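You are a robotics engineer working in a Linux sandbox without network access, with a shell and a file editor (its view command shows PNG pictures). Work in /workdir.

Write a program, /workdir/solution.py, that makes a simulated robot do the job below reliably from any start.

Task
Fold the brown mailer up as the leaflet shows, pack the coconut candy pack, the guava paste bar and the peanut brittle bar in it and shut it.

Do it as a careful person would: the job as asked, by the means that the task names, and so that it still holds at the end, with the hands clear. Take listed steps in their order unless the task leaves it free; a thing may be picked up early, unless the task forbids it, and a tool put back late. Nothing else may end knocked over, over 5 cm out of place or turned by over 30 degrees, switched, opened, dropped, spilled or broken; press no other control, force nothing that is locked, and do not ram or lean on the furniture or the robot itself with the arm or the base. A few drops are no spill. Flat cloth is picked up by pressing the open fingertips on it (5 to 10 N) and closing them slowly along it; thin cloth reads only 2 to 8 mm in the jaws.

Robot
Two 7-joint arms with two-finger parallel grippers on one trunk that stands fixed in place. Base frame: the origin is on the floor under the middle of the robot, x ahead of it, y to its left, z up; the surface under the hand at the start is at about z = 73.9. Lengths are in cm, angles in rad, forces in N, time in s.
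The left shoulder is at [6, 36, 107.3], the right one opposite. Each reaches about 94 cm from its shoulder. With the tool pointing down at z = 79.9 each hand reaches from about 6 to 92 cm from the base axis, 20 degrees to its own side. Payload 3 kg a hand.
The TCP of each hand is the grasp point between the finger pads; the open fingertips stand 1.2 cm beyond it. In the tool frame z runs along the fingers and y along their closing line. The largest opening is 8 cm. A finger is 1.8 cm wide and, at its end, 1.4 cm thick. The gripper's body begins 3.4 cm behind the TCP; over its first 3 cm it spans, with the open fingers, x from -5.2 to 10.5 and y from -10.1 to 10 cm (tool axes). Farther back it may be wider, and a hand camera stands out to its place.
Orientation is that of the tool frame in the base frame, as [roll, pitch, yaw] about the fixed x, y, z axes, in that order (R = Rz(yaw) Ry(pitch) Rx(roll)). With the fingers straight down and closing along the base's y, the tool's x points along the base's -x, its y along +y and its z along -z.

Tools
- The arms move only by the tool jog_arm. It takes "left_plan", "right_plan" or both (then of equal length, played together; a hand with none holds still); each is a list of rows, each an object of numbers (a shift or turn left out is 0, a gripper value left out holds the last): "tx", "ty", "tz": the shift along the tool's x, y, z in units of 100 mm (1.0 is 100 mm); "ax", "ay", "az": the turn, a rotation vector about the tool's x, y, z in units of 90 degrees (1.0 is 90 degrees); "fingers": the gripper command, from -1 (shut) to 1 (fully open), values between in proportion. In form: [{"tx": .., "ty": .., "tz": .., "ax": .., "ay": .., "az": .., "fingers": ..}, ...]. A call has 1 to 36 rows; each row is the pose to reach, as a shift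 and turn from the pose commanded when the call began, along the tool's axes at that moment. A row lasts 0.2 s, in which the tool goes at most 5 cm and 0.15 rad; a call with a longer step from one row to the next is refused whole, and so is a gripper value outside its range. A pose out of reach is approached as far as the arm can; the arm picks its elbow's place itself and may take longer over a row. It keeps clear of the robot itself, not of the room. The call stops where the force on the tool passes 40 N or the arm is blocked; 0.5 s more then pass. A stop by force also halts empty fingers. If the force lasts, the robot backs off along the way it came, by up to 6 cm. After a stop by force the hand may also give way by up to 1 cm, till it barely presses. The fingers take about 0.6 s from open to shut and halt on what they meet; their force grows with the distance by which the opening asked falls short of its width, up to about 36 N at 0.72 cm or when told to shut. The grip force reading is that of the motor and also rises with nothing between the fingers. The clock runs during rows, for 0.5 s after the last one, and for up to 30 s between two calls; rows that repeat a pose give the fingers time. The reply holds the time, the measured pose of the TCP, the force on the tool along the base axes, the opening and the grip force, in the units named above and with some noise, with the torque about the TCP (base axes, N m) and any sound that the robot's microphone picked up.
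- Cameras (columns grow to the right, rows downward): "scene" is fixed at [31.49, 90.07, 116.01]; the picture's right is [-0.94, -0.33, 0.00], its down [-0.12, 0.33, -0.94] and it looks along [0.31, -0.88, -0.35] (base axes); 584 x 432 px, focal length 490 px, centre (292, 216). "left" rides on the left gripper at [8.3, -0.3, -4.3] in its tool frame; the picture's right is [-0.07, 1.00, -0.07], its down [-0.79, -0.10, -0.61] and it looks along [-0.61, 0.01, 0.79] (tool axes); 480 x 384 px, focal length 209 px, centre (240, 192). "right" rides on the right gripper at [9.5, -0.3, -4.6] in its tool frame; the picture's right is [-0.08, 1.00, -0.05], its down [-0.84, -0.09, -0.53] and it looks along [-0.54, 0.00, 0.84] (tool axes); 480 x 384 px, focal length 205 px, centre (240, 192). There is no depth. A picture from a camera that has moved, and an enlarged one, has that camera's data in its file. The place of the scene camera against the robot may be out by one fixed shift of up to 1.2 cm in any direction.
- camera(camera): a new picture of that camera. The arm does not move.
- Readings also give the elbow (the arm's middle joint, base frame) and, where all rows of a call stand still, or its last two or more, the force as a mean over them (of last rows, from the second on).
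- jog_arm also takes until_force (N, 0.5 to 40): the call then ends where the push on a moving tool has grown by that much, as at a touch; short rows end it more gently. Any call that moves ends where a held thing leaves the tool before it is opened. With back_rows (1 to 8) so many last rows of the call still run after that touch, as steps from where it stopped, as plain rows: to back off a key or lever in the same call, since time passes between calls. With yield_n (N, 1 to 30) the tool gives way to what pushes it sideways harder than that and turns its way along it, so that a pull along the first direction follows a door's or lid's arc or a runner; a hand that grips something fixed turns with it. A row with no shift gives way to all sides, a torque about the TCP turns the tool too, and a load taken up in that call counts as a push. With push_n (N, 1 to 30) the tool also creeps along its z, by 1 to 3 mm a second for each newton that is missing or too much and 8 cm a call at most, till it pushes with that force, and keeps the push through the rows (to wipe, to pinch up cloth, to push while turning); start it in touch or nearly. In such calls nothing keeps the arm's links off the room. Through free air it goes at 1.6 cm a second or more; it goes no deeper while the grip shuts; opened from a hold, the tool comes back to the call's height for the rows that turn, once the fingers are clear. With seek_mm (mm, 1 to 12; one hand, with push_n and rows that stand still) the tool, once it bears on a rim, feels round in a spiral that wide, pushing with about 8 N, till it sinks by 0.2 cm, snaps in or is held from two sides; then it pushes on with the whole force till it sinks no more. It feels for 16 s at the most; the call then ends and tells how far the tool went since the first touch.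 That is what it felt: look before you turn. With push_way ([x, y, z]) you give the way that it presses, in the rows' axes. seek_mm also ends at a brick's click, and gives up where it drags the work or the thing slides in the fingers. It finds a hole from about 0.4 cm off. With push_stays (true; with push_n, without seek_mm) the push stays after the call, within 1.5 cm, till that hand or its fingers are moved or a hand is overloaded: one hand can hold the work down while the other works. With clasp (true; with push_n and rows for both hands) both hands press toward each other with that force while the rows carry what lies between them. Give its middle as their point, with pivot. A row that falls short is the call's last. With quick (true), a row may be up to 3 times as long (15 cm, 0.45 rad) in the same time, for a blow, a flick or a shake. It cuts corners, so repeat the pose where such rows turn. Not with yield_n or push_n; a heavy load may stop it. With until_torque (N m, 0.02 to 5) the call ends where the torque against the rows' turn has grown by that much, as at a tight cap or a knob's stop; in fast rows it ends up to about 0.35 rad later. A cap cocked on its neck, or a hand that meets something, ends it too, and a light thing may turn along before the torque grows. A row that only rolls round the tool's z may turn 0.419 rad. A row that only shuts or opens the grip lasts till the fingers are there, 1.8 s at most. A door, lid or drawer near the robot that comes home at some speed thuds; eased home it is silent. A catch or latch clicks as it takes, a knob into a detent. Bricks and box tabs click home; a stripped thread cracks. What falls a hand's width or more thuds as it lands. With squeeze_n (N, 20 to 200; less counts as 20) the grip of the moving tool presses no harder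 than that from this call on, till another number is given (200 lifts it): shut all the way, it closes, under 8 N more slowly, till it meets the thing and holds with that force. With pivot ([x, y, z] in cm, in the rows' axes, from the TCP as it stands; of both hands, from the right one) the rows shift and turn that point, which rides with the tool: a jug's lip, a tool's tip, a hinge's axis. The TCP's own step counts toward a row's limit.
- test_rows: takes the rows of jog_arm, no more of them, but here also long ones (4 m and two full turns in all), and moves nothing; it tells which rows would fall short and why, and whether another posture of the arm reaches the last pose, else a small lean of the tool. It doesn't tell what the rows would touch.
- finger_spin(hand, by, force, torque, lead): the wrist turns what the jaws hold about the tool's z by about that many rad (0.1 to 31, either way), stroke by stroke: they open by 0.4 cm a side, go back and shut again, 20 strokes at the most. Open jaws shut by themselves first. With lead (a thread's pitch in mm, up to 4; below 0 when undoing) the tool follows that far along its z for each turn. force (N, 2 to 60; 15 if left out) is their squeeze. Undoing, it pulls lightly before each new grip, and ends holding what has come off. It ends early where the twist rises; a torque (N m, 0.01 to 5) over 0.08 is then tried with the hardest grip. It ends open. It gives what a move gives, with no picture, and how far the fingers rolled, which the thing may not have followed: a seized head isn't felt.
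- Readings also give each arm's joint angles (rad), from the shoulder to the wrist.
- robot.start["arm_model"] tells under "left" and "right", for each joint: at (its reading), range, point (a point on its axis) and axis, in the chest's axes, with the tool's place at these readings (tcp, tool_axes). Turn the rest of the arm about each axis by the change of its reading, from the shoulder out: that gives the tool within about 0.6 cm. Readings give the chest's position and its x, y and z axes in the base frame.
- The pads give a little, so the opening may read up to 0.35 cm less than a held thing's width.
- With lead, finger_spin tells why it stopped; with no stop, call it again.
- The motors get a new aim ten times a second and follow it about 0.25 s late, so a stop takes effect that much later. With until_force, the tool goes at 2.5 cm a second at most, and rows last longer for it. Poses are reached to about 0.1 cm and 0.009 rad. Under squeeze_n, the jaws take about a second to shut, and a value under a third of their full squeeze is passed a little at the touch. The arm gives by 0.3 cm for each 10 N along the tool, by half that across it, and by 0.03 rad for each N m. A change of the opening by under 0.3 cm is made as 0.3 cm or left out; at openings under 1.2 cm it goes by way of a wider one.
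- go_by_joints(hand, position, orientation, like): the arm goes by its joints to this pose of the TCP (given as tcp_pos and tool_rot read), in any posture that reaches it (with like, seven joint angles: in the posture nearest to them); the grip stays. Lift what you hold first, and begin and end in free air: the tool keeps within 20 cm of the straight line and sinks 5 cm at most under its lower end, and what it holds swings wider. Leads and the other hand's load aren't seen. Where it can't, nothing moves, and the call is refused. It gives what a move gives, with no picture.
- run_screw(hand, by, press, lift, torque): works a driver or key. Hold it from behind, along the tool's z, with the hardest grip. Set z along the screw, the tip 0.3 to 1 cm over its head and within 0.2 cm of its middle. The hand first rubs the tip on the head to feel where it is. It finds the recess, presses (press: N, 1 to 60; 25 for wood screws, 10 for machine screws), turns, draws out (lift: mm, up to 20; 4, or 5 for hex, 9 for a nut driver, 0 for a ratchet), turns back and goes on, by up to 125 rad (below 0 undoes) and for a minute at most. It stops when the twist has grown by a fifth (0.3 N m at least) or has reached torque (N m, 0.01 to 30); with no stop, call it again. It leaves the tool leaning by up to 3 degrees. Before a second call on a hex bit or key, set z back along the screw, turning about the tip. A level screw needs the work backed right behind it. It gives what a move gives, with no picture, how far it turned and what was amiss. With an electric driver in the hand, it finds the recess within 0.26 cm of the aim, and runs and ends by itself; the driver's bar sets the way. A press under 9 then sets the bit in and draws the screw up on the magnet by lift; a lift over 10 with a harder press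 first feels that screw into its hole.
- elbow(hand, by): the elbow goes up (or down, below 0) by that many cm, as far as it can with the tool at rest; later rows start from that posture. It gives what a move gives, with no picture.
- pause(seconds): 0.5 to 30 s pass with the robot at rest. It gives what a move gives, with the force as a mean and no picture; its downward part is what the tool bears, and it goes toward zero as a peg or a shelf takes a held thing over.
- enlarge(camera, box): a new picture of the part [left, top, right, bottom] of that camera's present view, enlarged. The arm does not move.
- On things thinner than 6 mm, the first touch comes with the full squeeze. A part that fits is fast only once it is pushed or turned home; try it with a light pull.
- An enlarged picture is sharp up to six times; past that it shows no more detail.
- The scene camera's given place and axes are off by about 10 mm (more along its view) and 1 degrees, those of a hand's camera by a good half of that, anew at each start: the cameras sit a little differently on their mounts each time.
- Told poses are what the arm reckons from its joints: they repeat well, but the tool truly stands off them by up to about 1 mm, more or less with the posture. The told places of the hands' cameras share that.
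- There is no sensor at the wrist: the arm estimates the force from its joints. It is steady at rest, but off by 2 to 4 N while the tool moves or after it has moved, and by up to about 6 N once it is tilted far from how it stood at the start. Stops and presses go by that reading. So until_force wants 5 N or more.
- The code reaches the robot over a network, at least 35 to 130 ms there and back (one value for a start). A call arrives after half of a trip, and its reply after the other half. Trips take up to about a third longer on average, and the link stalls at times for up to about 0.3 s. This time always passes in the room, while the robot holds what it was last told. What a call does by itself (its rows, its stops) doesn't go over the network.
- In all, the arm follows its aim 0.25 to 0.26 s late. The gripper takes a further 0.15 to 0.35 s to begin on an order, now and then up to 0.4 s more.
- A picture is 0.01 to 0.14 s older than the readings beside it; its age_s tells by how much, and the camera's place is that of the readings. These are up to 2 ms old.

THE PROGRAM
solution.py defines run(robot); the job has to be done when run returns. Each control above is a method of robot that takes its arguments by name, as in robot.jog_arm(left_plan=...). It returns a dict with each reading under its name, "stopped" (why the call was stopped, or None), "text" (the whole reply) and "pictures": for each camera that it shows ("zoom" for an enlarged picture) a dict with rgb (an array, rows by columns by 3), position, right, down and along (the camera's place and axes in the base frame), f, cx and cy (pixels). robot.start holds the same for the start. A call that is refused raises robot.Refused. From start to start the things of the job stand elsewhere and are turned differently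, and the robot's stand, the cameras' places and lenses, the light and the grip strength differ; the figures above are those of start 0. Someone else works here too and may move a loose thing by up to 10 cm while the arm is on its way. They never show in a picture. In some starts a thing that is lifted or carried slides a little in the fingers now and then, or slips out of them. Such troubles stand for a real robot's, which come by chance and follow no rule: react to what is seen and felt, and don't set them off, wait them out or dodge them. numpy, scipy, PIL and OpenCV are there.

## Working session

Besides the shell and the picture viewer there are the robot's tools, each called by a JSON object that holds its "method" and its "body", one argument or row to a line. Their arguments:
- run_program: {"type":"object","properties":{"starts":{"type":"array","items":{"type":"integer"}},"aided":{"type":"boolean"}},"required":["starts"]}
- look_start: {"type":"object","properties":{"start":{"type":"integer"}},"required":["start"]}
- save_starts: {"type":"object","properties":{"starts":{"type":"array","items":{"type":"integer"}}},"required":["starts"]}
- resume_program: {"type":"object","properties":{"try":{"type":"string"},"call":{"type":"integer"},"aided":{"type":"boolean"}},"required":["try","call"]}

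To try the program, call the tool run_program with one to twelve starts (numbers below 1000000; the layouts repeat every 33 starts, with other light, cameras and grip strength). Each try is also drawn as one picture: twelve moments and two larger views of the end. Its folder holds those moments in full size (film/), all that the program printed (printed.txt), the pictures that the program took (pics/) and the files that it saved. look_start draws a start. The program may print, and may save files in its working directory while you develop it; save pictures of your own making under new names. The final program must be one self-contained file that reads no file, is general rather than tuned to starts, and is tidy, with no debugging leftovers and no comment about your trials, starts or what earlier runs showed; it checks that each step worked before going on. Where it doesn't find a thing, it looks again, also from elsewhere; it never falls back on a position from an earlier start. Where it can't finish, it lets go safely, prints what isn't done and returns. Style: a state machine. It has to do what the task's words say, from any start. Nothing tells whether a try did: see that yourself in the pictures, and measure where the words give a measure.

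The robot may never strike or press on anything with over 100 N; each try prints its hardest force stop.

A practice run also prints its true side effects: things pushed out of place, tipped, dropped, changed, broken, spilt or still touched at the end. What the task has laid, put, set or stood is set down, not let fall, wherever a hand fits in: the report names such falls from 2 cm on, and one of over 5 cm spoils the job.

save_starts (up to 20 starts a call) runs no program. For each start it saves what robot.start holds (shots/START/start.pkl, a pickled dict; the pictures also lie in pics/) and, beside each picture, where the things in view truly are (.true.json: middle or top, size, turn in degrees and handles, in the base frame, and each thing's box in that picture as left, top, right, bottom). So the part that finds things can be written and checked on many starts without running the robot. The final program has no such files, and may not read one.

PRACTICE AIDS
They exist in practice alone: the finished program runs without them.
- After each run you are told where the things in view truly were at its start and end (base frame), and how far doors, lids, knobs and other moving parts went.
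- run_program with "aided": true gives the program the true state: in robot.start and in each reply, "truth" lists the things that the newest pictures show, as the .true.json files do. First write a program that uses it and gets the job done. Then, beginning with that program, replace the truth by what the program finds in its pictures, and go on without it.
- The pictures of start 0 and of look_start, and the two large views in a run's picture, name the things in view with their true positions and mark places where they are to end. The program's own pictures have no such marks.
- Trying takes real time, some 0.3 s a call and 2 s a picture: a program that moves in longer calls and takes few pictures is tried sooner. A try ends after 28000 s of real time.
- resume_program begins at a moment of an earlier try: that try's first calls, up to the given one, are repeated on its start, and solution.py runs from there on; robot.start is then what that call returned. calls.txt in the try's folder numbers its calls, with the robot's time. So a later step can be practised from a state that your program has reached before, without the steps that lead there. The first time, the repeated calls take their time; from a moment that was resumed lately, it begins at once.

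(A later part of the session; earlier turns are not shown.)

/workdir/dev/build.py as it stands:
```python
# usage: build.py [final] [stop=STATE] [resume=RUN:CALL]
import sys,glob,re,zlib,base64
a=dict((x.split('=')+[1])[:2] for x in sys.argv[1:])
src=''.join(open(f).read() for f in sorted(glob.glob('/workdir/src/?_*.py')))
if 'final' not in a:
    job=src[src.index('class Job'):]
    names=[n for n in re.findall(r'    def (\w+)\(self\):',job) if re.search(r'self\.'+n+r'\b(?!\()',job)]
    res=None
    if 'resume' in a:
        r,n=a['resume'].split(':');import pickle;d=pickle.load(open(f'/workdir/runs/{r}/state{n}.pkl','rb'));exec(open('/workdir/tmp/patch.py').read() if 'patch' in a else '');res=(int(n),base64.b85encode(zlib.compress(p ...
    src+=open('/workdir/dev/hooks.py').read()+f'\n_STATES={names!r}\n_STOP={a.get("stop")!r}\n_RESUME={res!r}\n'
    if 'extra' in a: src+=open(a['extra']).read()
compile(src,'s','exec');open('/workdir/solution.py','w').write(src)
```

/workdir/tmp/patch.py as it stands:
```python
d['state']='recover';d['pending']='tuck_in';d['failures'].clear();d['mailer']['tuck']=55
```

```bash
cd /workdir && python3 dev/build.py final && wc -l solution.py && sed -n 1,420p solution.py
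```

```text
1864 solution.py
"""Folds the brown mailer, packs three sweets into it and shuts it.

The job is a state machine (class Job). Lengths are in cm and angles in degrees.

Mailer frame: the origin lies on the table under the middle of the mailer's base,
x runs to the right, y toward the lid and z up. Moves are written for the right
hand working on the right side; they are mirrored for the left hand.
"""
import contextlib
import copy
import itertools
import re
from collections import Counter, namedtuple

import cv2
import numpy as np
from scipy.spatial.transform import Rotation

HANDS = ("left", "right")
OTHER = {"left": "right", "right": "left"}
SIDE = {"left": -1, "right": 1}
COCONUT, GUAVA, PEANUT = SWEETS = ("coconut candy pack", "guava paste bar", "peanut brittle bar")


class Trouble(Exception):
    """A step did not have the result that it should have."""


# ---------------------------------------------------------------- geometry

X, Y, Z = np.eye(3)


def rot(axis, degrees):
    return Rotation.from_rotvec(np.asarray(axis, float) * np.radians(degrees)).as_matrix()


def pose(position, axes=np.eye(3)):
    result = np.eye(4)
    result[:3, :3], result[:3, 3] = axes, position
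    return result


def hinge(point, axis, degrees):
    """The turn about an axis through a point."""
    turn = rot(axis, degrees)
    return pose(point - turn @ point, turn)


def apply(frame, points):
    return np.asarray(points, float) @ frame[:3, :3].T + frame[:3, 3]


def raised(frame, by):
    return pose([0, 0, by]) @ frame


def distance(a, b):
    """The shift and the turn (rad) between two poses."""
    turn = Rotation.from_matrix(a[:3, :3].T @ b[:3, :3])
    return np.linalg.norm(a[:3, 3] - b[:3, 3]), turn.magnitude()


def blend(a, b, share):
    turn = Rotation.from_matrix(a[:3, :3].T @ b[:3, :3]).as_rotvec()
    axes = a[:3, :3] @ Rotation.from_rotvec(turn * share).as_matrix()
    return pose(a[:3, 3] + share * (b[:3, 3] - a[:3, 3]), axes)


def cos_sin(degrees):
    return np.cos(np.radians(degrees)), np.sin(np.radians(degrees))


def wrapped(degrees):
    return (degrees + 180) % 360 - 180


def at_height(points, z):
    points = np.asarray(points, float)
    return np.concatenate([points, np.full(points.shape[:-1] + (1,), z)], -1)


def rectangle(left, right, low, high):
    return [(left, low), (right, low), (right, high), (left, high)]


# ---------------------------------------------------------------- shapes
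# A thing's state is a dict: x, y, z, yaw, and its fold angles or its size.

CARD = 0.3
SWEET_HEIGHT = 1.65


class Slab:
    """A flat outline of some thickness, with points and outward normals along its rim."""

    def __init__(self, corners, thickness=CARD, spacing=0.8):
        corners = np.array(corners, float)
        if cv2.contourArea(corners.astype(np.float32), oriented=True) < 0:
            corners = corners[::-1]
        rim, normals = [], []
        for a, b in zip(corners, np.roll(corners, -1, 0)):
            length = np.linalg.norm(b - a)
            count = max(1, round(length / spacing))
            rim += [a + (b - a) * (i + 0.5) / count for i in range(count)]
            normals += [np.array([b[1] - a[1], a[0] - b[0]]) / length] * count
        self.corners, self.thickness = corners, thickness
        self.rim, self.normals = np.array(rim), np.array(normals)


Panel = namedtuple("Panel", "parent crease outward slab")


def mailer_panels():
    """The cutting pattern: each panel hangs on its parent, 'crease' cm along 'outward'."""
    def both_halves(half):
        return Slab(half + [(-x, y) for x, y in half[::-1]])

    front = [(0.5, -12.15), (1.05, -13.1), (9.5, -13.1), (9.5, -5.65)]
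    tuck = [(8.3, 24.12), (8.3, 28.75), (8.0, 29.9), (7.15, 30.75), (6.0, 31.05)]
    ear = [(9.5, 5.95), (14.35, 5.95), (14.75, 6.4), (14.75, 11.35), (12.3, 12.75), (9.5, 12.95)]
    wing = [(8.7, 13.4), (10, 13.6), (11.3, 14.2), (12.9, 15.35), (14.2, 16.6), (15.35, 18),
            (15.35, 21.1), (8.7, 23.45)]
    inner = [(18.02, -5.4), (25.45, -5.1), (25.45, 5.1), (18.02, 5.4)]
    panels = {
        "base": Panel(None, -5.65, -Y, both_halves([(9.82, -5.65), (9.82, 5.65)])),
        "front": Panel("base", 5.65, -Y, both_halves(front)),
        "back": Panel("base", 5.65, Y, both_halves([(9.5, 5.65), (9.5, 13.15)])),
        "lid": Panel("back", 13.15, Y, both_halves([(8.7, 13.15), (8.7, 24.12)])),
        "tuck": Panel("lid", 24.12, Y, both_halves(tuck)),
    }
    for side, sign in SIDE.items():
        for name, parent, crease, corners in (
                ("front ear", "front", 9.49, np.multiply(ear, [1, -1])),
                ("back ear", "back", 9.49, ear),
                ("wing", "lid", 8.7, wing),
                ("wall", "base", 9.82, rectangle(9.82, 17.33, -5.8, 5.8)),
                ("top", f"{side} wall", 17.33, rectangle(17.33, 18.02, -5.6, 5.6)),
                ("inner", f"{side} top", 18.02, inner)):
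            slab = Slab(np.multiply(corners, [sign, 1]))
            panels[f"{side} {name}"] = Panel(parent, crease, sign * X, slab)
    return panels


PANELS = mailer_panels()
SWEET = Slab(rectangle(-5, 5, -2.5, 2.5), SWEET_HEIGHT, 0.5)


def frame_of(state):
    return pose([state["x"], state["y"], state["z"]], rot(Z, state["yaw"]))


def folded(state, name, angle):
    """The state with one crease at another angle. A side wall's three creases go together."""
    return {**state, **{name.replace("wall", panel): angle for panel in ("wall", "top", "inner")}}


def panel_frames(state):
    """For each panel, the frame that takes it from the flat pattern to where it stands."""
    frames = {None: frame_of(state)}
    for name, panel in PANELS.items():
        crease = panel.crease * panel.outward + CARD / 2 * Z
        axis = [panel.outward[1], -panel.outward[0], 0]
        frames[name] = frames[panel.parent] @ hinge(crease, axis, state.get(name, 0))
    return frames


def mailer_shape(state):
    frames = panel_frames(state)
    return [(frames[name], panel.slab) for name, panel in PANELS.items()]


def sweet_shape(state):
    return [(frame_of(state) @ np.diag([state["length"] / 10, state["width"] / 5, 1, 1]), SWEET)]


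def footprint(shape):
    return [apply(frame, at_height(slab.corners, 0))[:, :2] for frame, slab in shape]


# ---------------------------------------------------------------- seeing

def lookup(image, pixels, outside=0):
    pixels = np.asarray(pixels, np.float32)
    return cv2.remap(image, pixels[..., 0], pixels[..., 1], cv2.INTER_LINEAR,
                     borderValue=(outside,) * 4)


class View:
    """A hand camera's picture, sorted by colour. 'tone' is the card's hue in that camera."""

    def __init__(self, picture, hand, tone=None):
        self.picture, self.hand = picture, hand
        self.place = np.array(picture["position"], float)
        self.axes = np.column_stack([picture[key] for key in ("right", "down", "along")])
        self.spread = 0.0
        colour = np.log(cv2.GaussianBlur(picture["rgb"].astype(np.float32), (0, 0), 0.8) + 4)
        self.red = colour[..., 0] - colour[..., 1]
        self.blue = colour[..., 2] - colour[..., 1]
        self.light = colour[..., 1]
        self.tone, leeway = (tone, 0.17) if tone is not None else ((0.14, -0.35), 0.28)
        red, blue = self.red - self.tone[0], self.blue - self.tone[1]
        self.open = np.float32(1 - self.cover(picture["fingers"]))
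        self.table = self.open * ((red < -0.32) & (self.light > 3.6))
        self.card = self.open * ((abs(red) < 0.26) & (abs(blue + 0.03) < leeway))

    def corrected(self, mount):
        """The view with its mount's error taken out: shift, turn and the blur of edges."""
        view = copy.copy(self)
        view.place = self.place + self.axes @ mount[:3]
        view.axes = self.axes @ Rotation.from_rotvec(mount[3:6]).as_matrix()
        view.spread = mount[6]
        return view

    def ignore_floor(self, table):
        """The floor before the table may have the card's colour."""
        rows, columns = np.indices(self.card.shape)
        rays = np.dstack([columns - self.picture["cx"], rows - self.picture["cy"],
                          np.full(rows.shape, self.picture["f"])]) @ self.axes.T
        hits = self.place + rays * (table.z - self.place[2]) / np.minimum(rays[..., 2:], -1)
        self.card = self.card * (table.depth(hits) > 0)

    def pixels(self, points):
        local = (points - self.place) @ self.axes
        centre = np.array([self.picture["cx"], self.picture["cy"]]) - 0.5
        return centre + self.picture["f"] * local[..., :2] / np.maximum(local[..., 2:], 0.5)

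    def wrapper(self, sweet):
        """Where the picture has the colour of that sweet's wrapper."""
        red, blue = self.red - self.tone[0], self.blue - self.tone[1]
        if sweet == GUAVA:
            match = (red > 0) & (red + blue > 0.25)
        elif sweet == PEANUT:
            match = (blue < -0.13) & (abs(red) < 0.3)
        else:
            match = (blue > 0.08) & (abs(red + 0.15) < 0.15) & (self.light > np.median(self.light))
        return match.astype(np.float32)

    def cover(self, shape):
        """The pixels on which the shape lies."""
        cover = np.zeros(self.red.shape, np.uint8)
        for frame, slab in shape:
            for z in (0, slab.thickness):
                corners = self.pixels(apply(frame, at_height(slab.corners, z)))
                cv2.fillPoly(cover, [np.round(corners * 8).astype(np.int32)], 1, shift=3)
        return cover

    def agreement(self, mailer):
        """By how many pixels card outweighs table where the mailer would be."""
        return float(np.sum((self.card - self.table) * self.cover(mailer_shape(mailer))))

    def bare_share(self, sweet):
        """How much of a sweet's place is as green as the table round it."""
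        (frame, _), = sweet_shape(sweet)
        points = at_height(np.mgrid[-4.5:5:0.5, -1.5:2:0.5].T, SWEET_HEIGHT / 2)
        on, around = (self.pixels(apply(frame, points * stretch)) for stretch in (1, [1.3, 3, 1]))
        hues = lookup(self.red, around)[lookup(self.table, around) > 0.9]
        return np.mean(lookup(self.table, on) * (lookup(self.red, on) < np.percentile([0, *hues], 30) + 0.15))

    def contrast(self, mailer, name):
        """How clearly the free edges of that panel show."""
        frame, (_, _, outward, slab) = panel_frames(mailer)[name], PANELS[name]
        points = apply(frame, at_height(slab.rim, CARD / 2))
        free = (slab.normals @ outward[:2] > -0.9) & (points[:, 2] > mailer["z"] + 1)
        start = self.pixels(points)
        along = self.pixels(apply(frame, at_height(slab.rim + slab.normals[:, ::-1] * [-0.25, 0.25], CARD / 2))) - start
        across = along[:, ::-1] * [1, -1] / (np.linalg.norm(along, axis=1, keepdims=True) + 1e-9)
        steps = [np.ptp(lookup(self.light, (start + shift * along)[:, None] + across[:, None] * np.c_[-2:3]), axis=1)
                 for shift in (-1, 0, 1)]
        return np.sum(np.minimum(steps, 0.25).mean(0) * free) / max(1, free.sum())

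    def edges(self, shape, reach, card):
        """Pairs the shape's outline with the nearby steps from the thing to the table.

        Gives each pair's slab, point on the slab, outward direction and place in the
        picture, and how many outline points lie in the picture at all.
        """
        parts = []
        for index, (frame, slab) in enumerate(shape):
            along = slab.normals[:, ::-1] * [-1, 1]
            low, high, ahead, beside = (
                self.pixels(apply(frame, at_height(points, z))) for points, z in (
                    (slab.rim, 0), (slab.rim, slab.thickness),
                    (slab.rim + 0.1 * along, 0), (slab.rim + 0.1 * slab.normals, 0)))
            out = (ahead - low)[:, ::-1] * [1, -1]
            out /= np.linalg.norm(out, axis=1, keepdims=True) + 1e-9
            out *= np.sign(np.sum(out * (beside - low), 1, keepdims=True))
            upper = np.sum(out * (high - low), 1, keepdims=True) > 0
            parts.append((np.full(len(out), index), np.hstack([slab.rim, upper * slab.thickness]),
                          out, np.where(upper, high, low)))
        index, points, out, start = map(np.concatenate, zip(*parts))

        def sample(image, offsets, outside=0):
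            return lookup(image, start[:, None] + out[:, None] * offsets[:, None], outside)

        bare = sample(self.cover(shape) + (1 - self.open), np.array([2.0, 4.0]), 1).max(1) == 0
        offsets = np.arange(-reach, reach + 0.1, 0.25)
        step = sum(sample(self.red, offsets - d) - sample(self.red, offsets + d) for d in (1, 2))
        inside = self.card if card else 1 - self.table
        fits = (sample(self.table, offsets + 3) > 0.5) & (sample(inside, offsets - 3) > 0.5)
        peak = (step >= np.roll(step, 1, 1)) & (step >= np.roll(step, -1, 1))
        score = step * fits * peak * (abs(offsets) < reach) * (1 - 0.4 * abs(offsets) / reach)
        keep = bare & (score.max(1) > 0.2)
        found = start + out * offsets[score.argmax(1), None]
        return (index[keep], points[keep], out[keep], found[keep]), bare.sum()


Fit = namedtuple("Fit", "state matched share")
MOUNT_DOUBT = (0.6, 0.6, 0.6, 0.012, 0.012, 0.012, 0.5)


def mount_of(state, hand):
    return np.array([state.get((hand, i), 0.0) for i in range(len(MOUNT_DOUBT))])


def fit_outline(shape_of, guess, doubt, views, reaches=(14, 9, 5, 3)):
    """Adjusts the state's entries named in 'doubt' till its outline lies on the one seen."""
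    keys, scale = list(doubt), np.array(list(doubt.values()), float)
    first = np.array([guess.get(key, 0.0) for key in keys])

    def unpack(change):
        state = {**guess, **dict(zip(keys, first + change * scale))}
        cameras = [v.corrected(mount_of(state, v.hand)) if (v.hand, 0) in doubt else v for v in views]
        return state, shape_of(state), cameras

    def misfit(change):
        _, shape, cameras = unpack(change)
        frames = np.array([frame for frame, _ in shape])
        gaps = []
        for view, (index, points, out, found) in zip(cameras, pairs):
            placed = np.einsum("nij,nj->ni", frames[index, :3, :3], points) + frames[index, :3, 3]
            gaps.append(np.sum((view.pixels(placed) - found) * out, 1) + view.spread)
        return np.concatenate(gaps)

    change, unit = np.zeros(len(keys)), np.eye(len(keys))
    for reach in reaches:
        _, shape, cameras = unpack(change)
        pairs, shown = zip(*(view.edges(shape, reach, shape_of is mailer_shape) for view in cameras))
        gaps = misfit(change)
        slope = np.column_stack([(misfit(change + 0.01 * way) - gaps) / 0.01 for way in unit])
        move = np.zeros(len(keys))
        for tolerance in (reach, reach / 2, reach / 4, reach / 4):
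            weighted = slope.T / (1 + ((gaps + slope @ move) / tolerance) ** 2) ** 2
            move = -np.linalg.solve(weighted @ slope + unit, weighted @ gaps + change)
        change += move
    matched = int(np.sum(abs(misfit(change)) < 1.5))
    return Fit(unpack(change)[0], matched, matched / max(1, sum(shown)))


FOLD_RANGE = {"front": (0, 110), "back": (0, 120), "lid": (-80, 92), "tuck": (-20, 110),
              "ear": (-60, 120), "wing": (-10, 125), "wall": (0, 91)}


def fold_angle(views, mailer, name):
    """The angle of one crease that fits the pictures best."""
    def score(angle):
        state = folded(mailer, name, angle)
        fits = [view.agreement(state) / 3000 + view.contrast(state, name) for view in views]
        return np.mean(fits) - abs(angle - mailer.get(name, 0)) / 800

    return max(range(*FOLD_RANGE[name.split()[-1]], 2), key=score)


def search_mailer(views, mailer):
    """Roughly where the mailer has got to, when it is no longer where it was."""
    for shift, turn in ((3, 12), (0.8, 3)):
        x, y, yaw = mailer["x"], mailer["y"], mailer["yaw"]
        places = [{**mailer, "x": x + i * shift, "y": y + j * shift, "yaw": yaw + k * turn}
                  for i, j, k in itertools.product(range(-4, 5), range(-4, 5), range(-3, 4))]
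        mailer = max(places, key=lambda place: sum(view.agreement(place) for view in views))
    return mailer


def sprung_back(views, mailer):
    """How the mailer rests, on its base or on its lid, after it got loose with the back wall half creased."""
    states = [{**mailer, "base": base, "back": back, "front": front}
              for back in range(0, 76, 4) for base in {0, back} for front in range(-12, 61, 6)]
    return max(states, key=lambda state: sum(view.agreement(state) for view in views))


def in_tray(view, mailer, name):
    """Whether that sweet's wrapper shows through the tray's opening."""
    opening, pile = (view.cover([(raised(frame_of(mailer), z), Slab(rectangle(-x, x, -y, y), height))])
                     for x, y, z, height in ((8.7, 5.2, 7.8, 0), (5, 3, 2, 3)))
    inside = opening * pile > 0
    red, blue = view.red[inside] - view.tone[0], view.blue[inside] - view.tone[1]
    match = {COCONUT: (blue > 0.12) & (red < 0.15), GUAVA: (red > 0.35) | (red + blue > 0.35),
             PEANUT: blue < -0.5}[name]
    return match.mean() > 0.17


def lid_gap(view, mailer):
    """The width of the dark slit between the shut lid and the side wall next to the camera."""
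    strip = np.mgrid[6.5:9.3:0.1, -2.5:0.6:0.25].T * [SIDE[view.hand], 1]
    light = np.median(lookup(view.light, view.pixels(apply(frame_of(mailer), at_height(strip, 7.7)))), 0)
    return 0.1 * np.sum(light < np.percentile(light, 80) - 0.35)


class Grid:
    """A plan of the table top, with rows along the robot's x and columns along its y."""
    CELL = 0.5
    ORIGIN = np.array([5.0, -85.0])
    POINTS = np.stack(np.meshgrid(np.arange(5, 105, CELL), np.arange(-85, 85, CELL), indexing="ij"), -1)

    @classmethod
    def cells(cls, points):
        return ((points - cls.ORIGIN) / cls.CELL)[..., ::-1]

    @classmethod
    def seen(cls, view, image, z):
        return lookup(image, view.pixels(at_height(cls.POINTS, z)))

    @classmethod
    def drawn(cls, polygons):
        plan = np.zeros(cls.POINTS.shape[:2], np.uint8)
        for corners in polygons:
            cv2.fillPoly(plan, [np.round(cls.cells(corners) * 8).astype(np.int32)], 1, shift=3)
        return plan > 0

    @classmethod
```

```bash
cd /workdir && sed -n 420,900p solution.py
```

```text
    @classmethod
    def away_from(cls, taken):
        return cls.CELL * cv2.distanceTransform((~taken).astype(np.uint8), cv2.DIST_L2, 5)

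    @classmethod
    def least(cls, plan, points):
        return float(lookup(plan, cls.cells(points[None, :, :2])).min())

    @classmethod
    def best(cls, plan):
        return cls.POINTS[np.unravel_index(plan.argmax(), plan.shape)]

    @classmethod
    def search(cls, layers, yaws, radius):
        """The best place and turn for (plan, pattern) layers, the patterns drawn round PIVOT."""
        size = 2 * round(radius / cls.CELL) + 1
        centre = cls.cells(np.array([PIVOT["x"], PIVOT["y"]]))
        best = (-np.inf, None)
        for yaw in yaws:
            warp = cv2.getRotationMatrix2D(tuple(centre), yaw, 1)
            warp[:, 2] += size // 2 - centre
            score = sum(cv2.filter2D(np.float32(plan), -1,
                                     cv2.warpAffine(np.float32(pattern / pattern.sum()), warp, (size, size)),
                                     borderType=cv2.BORDER_CONSTANT) for plan, pattern in layers)
            if score.max() > best[0]:
                x, y = cls.best(score)
                best = (score.max(), {"x": x, "y": y, "yaw": float(yaw)})
        return best


PIVOT = {"x": 55.0, "y": 0.0, "z": 0.0, "yaw": 0.0}


def bare_table(views, z):
    return np.max([Grid.seen(view, view.table, z) for view in views], 0) > 0.5


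def find_blank(views, z):
    """Roughly where the flat blank lies."""
    card = sum(Grid.seen(view, view.card, z) for view in views)
    table = sum(Grid.seen(view, view.table, z) for view in views)
    votes = (card - table) / np.maximum(card + table, 1)
    blank = Grid.drawn(footprint(mailer_shape(PIVOT)))
    around = ~blank & (Grid.away_from(blank) < 3)
    score, place = Grid.search([(votes, blank), (-votes, around)], range(-180, 180, 3), 36)
    if score < 0.9:
        raise Trouble("the flat mailer is not to be seen")
    return {**place, "z": z}


def card_tone(views, mailer):
    """The card's hue as these views of one camera show it."""
    points = apply(frame_of(mailer), at_height(np.mgrid[-8:8.5, -12:30].T, CARD))
    hues = np.concatenate([
        lookup(np.dstack([view.red, view.blue]), view.pixels(points))[lookup(view.card, view.pixels(points)) > 0.9]
        for view in views])
    if len(hues) < 50:
        raise Trouble("a hand camera does not see the mailer")
    return np.median(hues, 0)


def find_sweets(views, mailer, names, near=None):
    """The states of those of the named sweets that the views show."""
    z = mailer["z"] + SWEET_HEIGHT / 2
    clear = bare_table(views, z) | Grid.drawn(footprint(mailer_shape(mailer)))
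    unhidden = [view.open * (1 - view.cover(mailer_shape(mailer))) for view in views]
    shown = np.maximum(sum(Grid.seen(view, part, z) for view, part in zip(views, unhidden)), 1)
    allowed = ~clear
    if near is not None:
        allowed &= np.linalg.norm(Grid.POINTS - [near["x"], near["y"]], axis=-1) < 20
    size = {"z": mailer["z"], "length": 10.3, "width": 5.0}
    body = Grid.drawn(footprint(sweet_shape({**PIVOT, "length": 9.3, "width": 4.2})))
    around = abs(Grid.away_from(body) - 1.9) < 0.6
    found = {}
    for name in sorted(names, key=lambda name: name == COCONUT):
        colour = sum(Grid.seen(view, view.wrapper(name) * part, z) for view, part in zip(views, unhidden)) / shown
        score, place = Grid.search([(np.minimum(colour, 0.6) * allowed - clear, body), (clear, around)],
                                   range(0, 180, 6), 9)
        if score < 1.05:
            continue
        fit = fit_outline(sweet_shape, {**size, **place}, SWEET_DOUBT, views)
        if fit.matched > 20 and 8.5 < fit.state["length"] < 13 and 3.7 < fit.state["width"] < 6.6:
            found[name] = fit.state
            allowed &= Grid.away_from(Grid.drawn(footprint(sweet_shape(fit.state)))) > 1
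    return found


SWEET_DOUBT = {"x": 2, "y": 2, "yaw": 15, "length": 1, "width": 0.6}


def find_table_edge(views, z):
    """The table's near edge as the line x = slope * y + offset."""
    top = cv2.morphologyEx(bare_table(views, z).astype(np.uint8), cv2.MORPH_OPEN, np.ones((7, 7)))
    columns = np.flatnonzero(top.any(0))
    points = Grid.POINTS[top.argmax(0)[columns], columns] - [Grid.CELL / 2, 0]
    on_line = np.zeros(len(points), bool)
    for a, b in itertools.combinations(points[::6], 2):
        slope = (b[0] - a[0]) / (b[1] - a[1])
        close = abs(points[:, 0] - a[0] - slope * (points[:, 1] - a[1])) < 0.6
        if abs(slope) < 0.8 and close.sum() > on_line.sum():
            on_line = close
    if on_line.sum() < 60:
        raise Trouble("the table's edge is not to be seen")
    return np.polyfit(points[on_line, 1], points[on_line, 0], 1)


# ---------------------------------------------------------------- moving

TIP = 1.2
FINGER_HALF_WIDTH, FINGER_THICKNESS = 0.86, 1.33
SHOULDER = {"left": np.array([6.0, 36.0]), "right": np.array([6.0, -36.0])}
NEAR_REACH, RISING_REACH, FAR_REACH = 28.5, 31.0, 78.0
FREE_AIR = 114.0
HALTS = 3
HAND_OUTLINE = np.array([(11, 0, 0), (2.6, 10.2, 0), (-2.6, 10.2, 0), (-5.2, 0, 0),
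                         (-2.6, -10.2, 0), (2.6, -10.2, 0)])
CAMERA_SIDE, BLIND_SIDE = (FINGER_HALF_WIDTH, 0, 0), (-FINGER_HALF_WIDTH, 0, 0)


def facing(yaw, lean=0, nod=0):
    """Fingers down, the camera to the front (yaw 0) or outward (yaw 90).

    'lean' tips the wrist outward and 'nod' tips it to the front.
    """
    return rot(X, nod) @ rot(Y, lean) @ rot(Z, yaw) @ np.column_stack([-Y, -X, -Z])


def tool_at(point, axes, spot=(0, 0, 0)):
    """The tool pose that puts 'spot' (tool axes, from between the fingertips) on a point."""
    return pose(point - axes @ (spot + TIP * Z), axes)


def mirrored(hand, tool):
    return tool if hand == "right" else np.diag([-1, 1, 1, 1]) @ tool @ np.diag([1, -1, 1, 1])


def reach_of(hand, point):
    return np.linalg.norm(point[..., :2] - SHOULDER[hand], axis=-1)


def off_shoulder(hand, tool):
    """The pose, shifted outward if the arm could not fold up enough to rise from it."""
    stretch = max(0, RISING_REACH / reach_of(hand, tool[:3, 3]) - 1)
    return pose([*stretch * (tool[:2, 3] - SHOULDER[hand]), 0]) @ tool


def easy_yaw(hand, point):
    """Where the camera points when the wrist is in the middle of its range."""
    x, y = point[:2] - SHOULDER[hand]
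    return np.degrees(np.arctan2(y, x)) - 135 * SIDE[hand]


def twist_of(hand, tool):
    return wrapped(np.degrees(np.arctan2(tool[1, 0], tool[0, 0])) - easy_yaw(hand, tool[:3, 3]))


class Arms:
    """Moves the tools through poses in the base frame."""

    def __init__(self, robot):
        self.robot, self.reading = robot, robot.start
        self.aim, self.held, self.clicks = {}, {}, 0
        self.take_bearings(*HANDS)

    def take_bearings(self, *hands):
        """Reckons the next moves from where these tools really are."""
        self.aim.update({hand: self.measured(hand) for hand in hands})

    def measured(self, hand):
        axes = Rotation.from_euler("xyz", self.reading[f"{hand}_tool_rot"]).as_matrix()
        return pose(self.reading[f"{hand}_tcp_pos"], axes)

    def give(self, hand):
        """How far the tool is kept from going down to its aim."""
        return self.measured(hand)[2, 3] - self.aim[hand][2, 3]

    def opening(self, hand):
        return self.reading[f"{hand}_width"]

    def wait(self, seconds):
        self.reading = self.robot.pause(seconds=seconds)

    def picture(self, hand):
        """A picture by the hand's camera, with the shape of the fingers that stand in its view."""
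        outline = np.array([(-0.2, 1.5), (1.9, 1.5), (6.5, -3.4), (-0.2, -3.4)]) + [self.opening(hand) / 2, 0]
        frame = self.measured(hand) @ pose(-1.2 * X, np.column_stack([Y, Z, X]))
        fingers = [(frame, Slab(outline * [sign, 1], 2.4)) for sign in (-1, 1)]
        return {**self.robot.camera(camera=hand)["pictures"][hand], "fingers": fingers}

    def row(self, hand, tool, opening):
        change = np.linalg.inv(self.aim[hand]) @ tool
        turn = Rotation.from_matrix(change[:3, :3]).as_rotvec() / (np.pi / 2)
        row = dict(zip(("tx", "ty", "tz", "ax", "ay", "az"), map(float, [*change[:3, 3] / 10, *turn])))
        if opening is not None:
            row["fingers"] = float(np.clip(opening / 4 - 1, -1, 1))
        return row

    def move(self, ways, jaws=None, step=3.0, turn=0.14, halts=HALTS, **options):
        """Leads each hand through its poses. 'jaws' and 'step' hold for all poses or are given for each.

        After a harmless stop or a single jolt it goes on, turning more slowly.
        """
        count = max(map(len, ways.values()))
        ways = {hand: [self.aim[hand], *way] + [way[-1]] * (count - len(way)) for hand, way in ways.items()}
        rows = []
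        for i in range(count):
            gaps = [distance(way[i], way[i + 1]) for way in ways.values()]
            opening, stride = (value[i] if np.ndim(value) else value for value in (jaws, step))
            parts = max(1, int(np.ceil(np.max(np.divide(gaps, [stride, turn])) - 1e-6)))
            rows += [({hand: blend(way[i], way[i + 1], (j + 1) / parts) for hand, way in ways.items()}, opening, stride)
                     for j in range(parts)]
        while rows:
            batch = rows[:36]
            plans = {f"{hand}_plan": [self.row(hand, tools[hand], opening) for tools, opening, _ in batch]
                     for hand in ways}
            self.reading = self.robot.jog_arm(**plans, **options)
            self.clicks += (self.reading.get("heard") or "").count("click")
            stop = self.reading["stopped"] or next(
                (f"{key}: {why}" for key, why in self.reading.items() if "out of reach" in key), None)
            if stop:
                number = re.search(r"row (\d+)", stop)
                jolt = "passed its limit" in stop and halts == HALTS and "until_force" not in options
                if not ((self.get_over(stop, ways, halts) or jolt) and halts and number):
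                    raise Trouble(stop)
                tools, jaws, step = zip(*(rows[int(number[1]) - ("out of reach" not in stop):] or rows[-1:]))
                return self.move({hand: [each[hand] for each in tools] for hand in ways}, jaws, step, turn / 2,
                                 halts - 1, **options)
            self.aim.update(batch[-1][0])
            rows = rows[len(batch):]

    def get_over(self, stop, moving, halts):
        """Takes stock after a call was stopped, and tells whether the move may go on."""
        hand = next((hand for hand in HANDS if f"({hand} hand)" in stop), None)
        self.take_bearings(*moving)
        if hand and "left the tool" in stop:
            still_held = self.carries(hand) if self.held.get(hand) in SWEETS else self.pinches(hand)
            return still_held or not self.held.pop(hand, None)
        if "passed its limit" in stop:
            for resting in set(HANDS) - set(moving):
                wanted = self.aim[resting]
                self.take_bearings(resting)
                if resting == hand and halts and distance(wanted, self.aim[hand])[0] < 1.5:
                    self.go(hand, wanted, step=0.2, halts=halts - 1)
                    return True
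        return "out of reach" in stop

    def pinches(self, hand):
        """Whether the shut jaws have one sheet of card between them."""
        return 0.12 < self.opening(hand) < 0.5

    def carries(self, hand):
        """Whether the jaws press on something as wide as a sweet."""
        return self.opening(hand) > 2 and self.reading[f"{hand}_grip_force"] > 0.8

    def go(self, hand, way, jaws=None, **options):
        self.move({hand: [way] if isinstance(way, np.ndarray) else way}, jaws, **options)

    def approach(self, hand, way, jaws=None, **options):
        """Goes briskly, but slowly on the last leg, where the fingers come near the work."""
        self.go(hand, way, jaws, step=[3.0] * (len(way) - 1) + [0.6], **options)

    def lift(self, hand, by, **options):
        self.go(hand, raised(self.aim[hand], by), **options)

    def touch_down(self, hand):
        """Lowers the tool till something bears it, and leaves it there without a push."""
        if self.give(hand) > 0.15:
            self.lift(hand, self.give(hand) + 0.3)
        self.take_bearings(hand)
        for _ in range(10):
            self.lift(hand, -0.3, step=0.15)
            if self.give(hand) > 0.15:
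                self.lift(hand, self.give(hand))
                return
        raise Trouble(f"the {hand} hand does not meet the table")

    def set_jaws(self, hand, *openings, **options):
        self.go(hand, [self.aim[hand]] * len(openings), openings, **options)

    def raise_elbow(self, hand):
        """Brings an elbow that has drifted sideways back over the line from shoulder to wrist."""
        x, y = apply(self.aim[hand], -21 * Z)[:2] - SHOULDER[hand]
        if abs((self.reading[f"{hand}_elbow"][:2] - SHOULDER[hand]) @ [-y, x]) > 9 * np.hypot(x, y):
            with contextlib.suppress(self.robot.Refused):
                self.reading = self.robot.elbow(hand=hand, by=20)
            self.take_bearings(hand)

    def unwind(self, hand, slack=0.7):
        """Takes an arm whose wrist has flipped or whose shoulder has wound up back to a posture like its first.

        Tells whether it had to.
        """
        joints = self.reading[f"{hand}_joint angles"]
        if abs(joints[2]) < slack and abs(joints[4]) < 2.7 and joints[5] > -0.2:
            return False
        with contextlib.suppress(Trouble):
            self.lift(hand, max(0, FREE_AIR - self.aim[hand][2, 3]), step=4.5)
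        with contextlib.suppress(self.robot.Refused):
            self.reading = self.robot.go_by_joints(
                hand=hand, position=[42, -30 * SIDE[hand], FREE_AIR], orientation=[np.pi, 0, np.pi],
                like=[0, -0.3, 0, 2.3, 0, 1.1, 0])
        self.take_bearings(hand)
        return True

    def route(self, hand, goal):
        """A way to a far pose that keeps off the shoulder and within the wrist's range."""
        start, way = self.aim[hand], []
        twists = twist_of(hand, start), twist_of(hand, goal)
        for share in (0.25, 0.5, 0.75):
            point = off_shoulder(hand, blend(start, goal, share))[:3, 3]
            way.append(pose(point, facing(90 + easy_yaw(hand, point) + np.interp(share, [0, 1], twists))))
        return way + [goal]


# ---------------------------------------------------------------- planning

WALL = 7.45
FRONT_CREASE, BACK_CREASE = -5.65, 5.65
GRIP_X = 7.5
OVERHANG = 2.9
CORNER_PAIRS = [dict(zip(hands, np.multiply([(-14.75, -5.8), opposite], [sign, 1])))
                for opposite in ((14.75, 5.8), (8.6, 23.4)) for sign in (-1, 1) for hands in (HANDS, HANDS[::-1])]
BLANK_RIM = at_height(np.concatenate([panel.slab.rim[::3] for panel in PANELS.values()]), 0)


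def zone(half):
    return Slab(half + [(-x, y) for x, y in half[::-1]], spacing=2)


LOW_ZONE = zone([(15, -13), (36, -7), (36, 2), (29, 14), (17, 22), (17, 31)])
BLANK_ZONE = zone([(40, -8), (40, 12), (12, 26), (8, 32)])
TRAY_ZONE = zone([(45, -8), (45, 18), (25, 22), (12, 24)])


class Table:
    """The table's near edge, its outline and the room between the tall things on it."""

    def __init__(self, views, mailer, sweets):
        self.z = mailer["z"]
        self.slope, self.offset = find_table_edge(views, self.z)
        things = sum(map(sweet_shape, sweets.values()), mailer_shape(mailer))
        self.off_things = Grid.away_from(Grid.drawn(footprint(things)))
        flat = (bare_table(views, self.z) | (self.off_things < 1.5)) & (self.depth(Grid.POINTS) > 0)
        flat = cv2.morphologyEx(flat.astype(np.uint8), cv2.MORPH_CLOSE, np.ones((5, 5))) > 0
        self.inside = Grid.away_from(~flat)
        tall = ~flat & (self.depth(Grid.POINTS) > 22)
        self.room = Grid.away_from(tall) - Grid.away_from(~tall)

    def depth(self, points):
        """How far points lie behind the near edge."""
        return (points[..., 0] - self.slope * points[..., 1] - self.offset) / np.hypot(1, self.slope)

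    def crowding(self, points, wanted):
        return max(0, wanted - Grid.least(self.room, points))

    def bare_spot(self, hand):
        """Where a hand can touch the table, if possible far enough out for its wrist to be bent."""
        reach = reach_of(hand, Grid.POINTS)
        free = ((self.off_things > 4) & (self.inside > 4) & (self.room > 13)
                & (reach > 40) & (Grid.POINTS[..., 1] * SIDE[hand] < 0))
        way = np.linalg.norm(Grid.POINTS - [46, -18 * SIDE[hand]], axis=-1)
        return Grid.best(1000 * free - way - 1.3 * np.maximum(0, 49 - reach))

    def work_place(self, needed):
        """Where both arms reach well and a zone round the mailer is free."""
        def cost(place):
            frame = frame_of(place)
            feet = self.depth(apply(frame, [(-10, -6, 0), (10, -6, 0), (-24, 2, 0), (24, 2, 0)]))
            strain = sum(max(0, reach_of(hand, apply(frame, [2 * sign, 25, 0])) - 76)
                         + max(0, 28 - reach_of(hand, apply(frame, [15 * sign, -8, 0]))) for hand, sign in SIDE.items())
            return (0.5 * abs(place["x"] - 46) + 0.3 * abs(place["y"] + 2) + 0.3 * abs(place["yaw"] + 90)
                    + 10 * strain + 15 * max(0, 1.5 - feet.min())
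                    + 6 * self.crowding(apply(frame, at_height(needed.rim, 0)), 2))

        return min(({"x": x, "y": y, "z": self.z, "yaw": yaw} for x in range(38, 54)
                    for y in range(-24, 13, 2) for yaw in range(-102, -77, 4)), key=cost)

    def edge_place(self, work):
        """Where the front wall juts over the edge so that a finger gets under it, and whose finger."""
        options = []
        for hand, y, yaw in itertools.product(HANDS, range(-26, 27, 2), range(-106, -73, 4)):
            point = np.array([self.slope * y + self.offset, y, self.z])
            frame = pose(point, rot(Z, yaw)) @ pose([-GRIP_X * SIDE[hand], WALL - FRONT_CREASE - OVERHANG, 0])
            feet = self.depth(apply(frame, [(-10, -6, 0), (10, -6, 0)]))
            own_side = max(-SIDE[hand] * y, GRIP_X - SIDE[hand] * work["y"])
            cost = (0.3 * np.hypot(frame[0, 3] - work["x"], frame[1, 3] - work["y"]) + 0.2 * abs(yaw - work["yaw"])
                    + 4 * max(0, 2.5 - feet.min()) + 4 * max(0, 37 - reach_of(hand, point)) + 2 * max(0, own_side - 9)
                    + 6 * self.crowding(apply(frame, BLANK_RIM), 2.5))
            options.append((cost, hand, {"x": frame[0, 3], "y": frame[1, 3], "z": self.z, "yaw": yaw}))
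        return min(options, key=lambda option: option[0])[1:]

    def slide_path(self, start, goal):
        """Places of the blank from start to goal that keep it on the table and off other things."""
        def cost(path):
            frames = [frame_of(place) for place in path]
            rims = [apply(frame, BLANK_RIM) for frame in frames]
            strains = [min(overreach(frame, pair) for pair in CORNER_PAIRS) for frame in frames]
            return (len(path) + 5 * sum(self.crowding(rim, 2.5) ** 2 for rim in rims)
                    + sum(max(0, strain + 3) ** 2 for strain in strains)
                    + 0.1 * sum(max(0, -4 - self.depth(rim).min()) for rim in rims)
                    + 5 * sum(max(0, 8 - self.depth(apply(frame, 4.4 * Y))) for frame in frames))

        paths = [places_between(start, goal)]
        middle = places_between(start, goal, 2)[1]
        for x, y in itertools.product(range(-12, 13, 6), range(-18, 19, 6)):
            via = {"x": middle["x"] + x, "y": middle["y"] + y}
            for stops in ([{**middle, **via}], [{**start, **via}, {**goal, **via}]):
                stops = [start, *stops, goal]
                paths.append([start] + [p for a, b in zip(stops, stops[1:]) for p in places_between(a, b)[1:]])
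        return min(paths, key=cost)

    def stroke(self, path):
        """The pair of inner corners by which two fingertips take the blank farthest along a path.

        Gives the number of places reached and, for each hand, its corner and its yaw.
        """
        options = []
        for pair in CORNER_PAIRS:
            frames = list(itertools.takewhile(lambda frame: overreach(frame, pair) < 0, map(frame_of, path)))
            best = [max((*self.rate_grip(hand, frames, corner, yaw), yaw) for yaw in (0, 90, 180, 270))
                    for hand, corner in pair.items()]
            counts, eases, yaws = zip(*best)
            lopsided = np.linalg.norm(sum(pair.values()))
            options.append((min(counts), sum(eases) - lopsided, dict(zip(pair, zip(pair.values(), yaws)))))
        count, _, grips = max(options, key=lambda option: option[:2])
        return count, grips

    def rate_grip(self, hand, frames, corner, yaw):
        """For how many places a fingertip can stay in its corner, and how easily."""
        strains, grip = [], corner_tool(corner, yaw, 0, 0)
        for frame in frames:
            tool = frame @ grip
            twist, crowding = abs(twist_of(hand, tool)), self.crowding(apply(tool, HAND_OUTLINE), 4)
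            if twist > 145 or crowding > 4:
                break
            strains.append(twist / 30 + crowding + SIDE[hand] * (tool[1, 3] - frame[1, 3]) / 4)
        return len(strains), -max(strains, default=0)

    def sweet_grip(self, hand, sweet, shift):
        """The frame in which to take a sweet, 'shift' from its middle, with x toward the camera."""
        def cost(frame):
            tool = frame @ tool_at([0, 0, 0], facing(90))
            twist = abs(twist_of(hand, tool))
            return twist / 90 + 50 * (twist > 150) + self.crowding(apply(tool, HAND_OUTLINE), 3)

        return min((frame_of(sweet) @ pose([0, 0, 0], rot(Z, flip)) @ pose(shift * X) for flip in (0, 180)), key=cost)

    def parking_place(self, hand, sweet, others, needed):
        """The nearest free spot for a sweet outside the room that is needed."""
        away = Grid.away_from(Grid.drawn(footprint(sum(map(sweet_shape, others), []))))
        reach = reach_of(hand, Grid.POINTS)
        margins = [Grid.away_from(needed) - 8, self.inside - 7, away - 10, (self.room - 13) / 2,
                   reach - NEAR_REACH - 6, FAR_REACH - 6 - reach]
        way = np.linalg.norm(Grid.POINTS - [sweet["x"], sweet["y"]], axis=-1)
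        return Grid.best(np.minimum(np.min(margins, 0), 0) - 0.02 * way)


def places_between(a, b, count=None):
    change = {"x": b["x"] - a["x"], "y": b["y"] - a["y"], "yaw": wrapped(b["yaw"] - a["yaw"])}
    count = count or 1 + int(np.hypot(np.hypot(change["x"], change["y"]) / 2, change["yaw"] / 5))
    return [{**a, **{key: a[key] + change[key] * i / count for key in change}} for i in range(count + 1)]


def finger_play(frame, width, others):
    """For each side of a sweet, how far off a finger comes down so as to miss the other sweets too."""
    outlines = [np.float32(corners) for other in others for corners in footprint(sweet_shape(other))]
    rooms = [min((-cv2.pointPolygonTest(outline, tuple(apply(frame, [x, y, 0])[:2]), True)
                  for outline in outlines for x in (-1, 0, 1)), default=np.inf) for y in (-width / 2, width / 2)]
    return np.clip(np.subtract(rooms, FINGER_THICKNESS + 0.2) / 2, 0.2, 1.2)


def corner_tool(corner, yaw, gap, z):
    """Shut fingertips in an inner corner of the flat blank."""
    half = (FINGER_HALF_WIDTH, FINGER_THICKNESS) if yaw % 180 else (FINGER_THICKNESS, FINGER_HALF_WIDTH)
    return tool_at([*corner + np.sign(corner) * np.add(half, 0.15 + gap), z], facing(yaw))


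def overreach(frame, pair):
    """By how much fingertips in these corners are too near, too far or across each other."""
    tips = {hand: apply(frame, [*corner + 1.3 * np.sign(corner), 0]) for hand, corner in pair.items()}
    reaches = [reach_of(hand, tip) for hand, tip in tips.items()]
```

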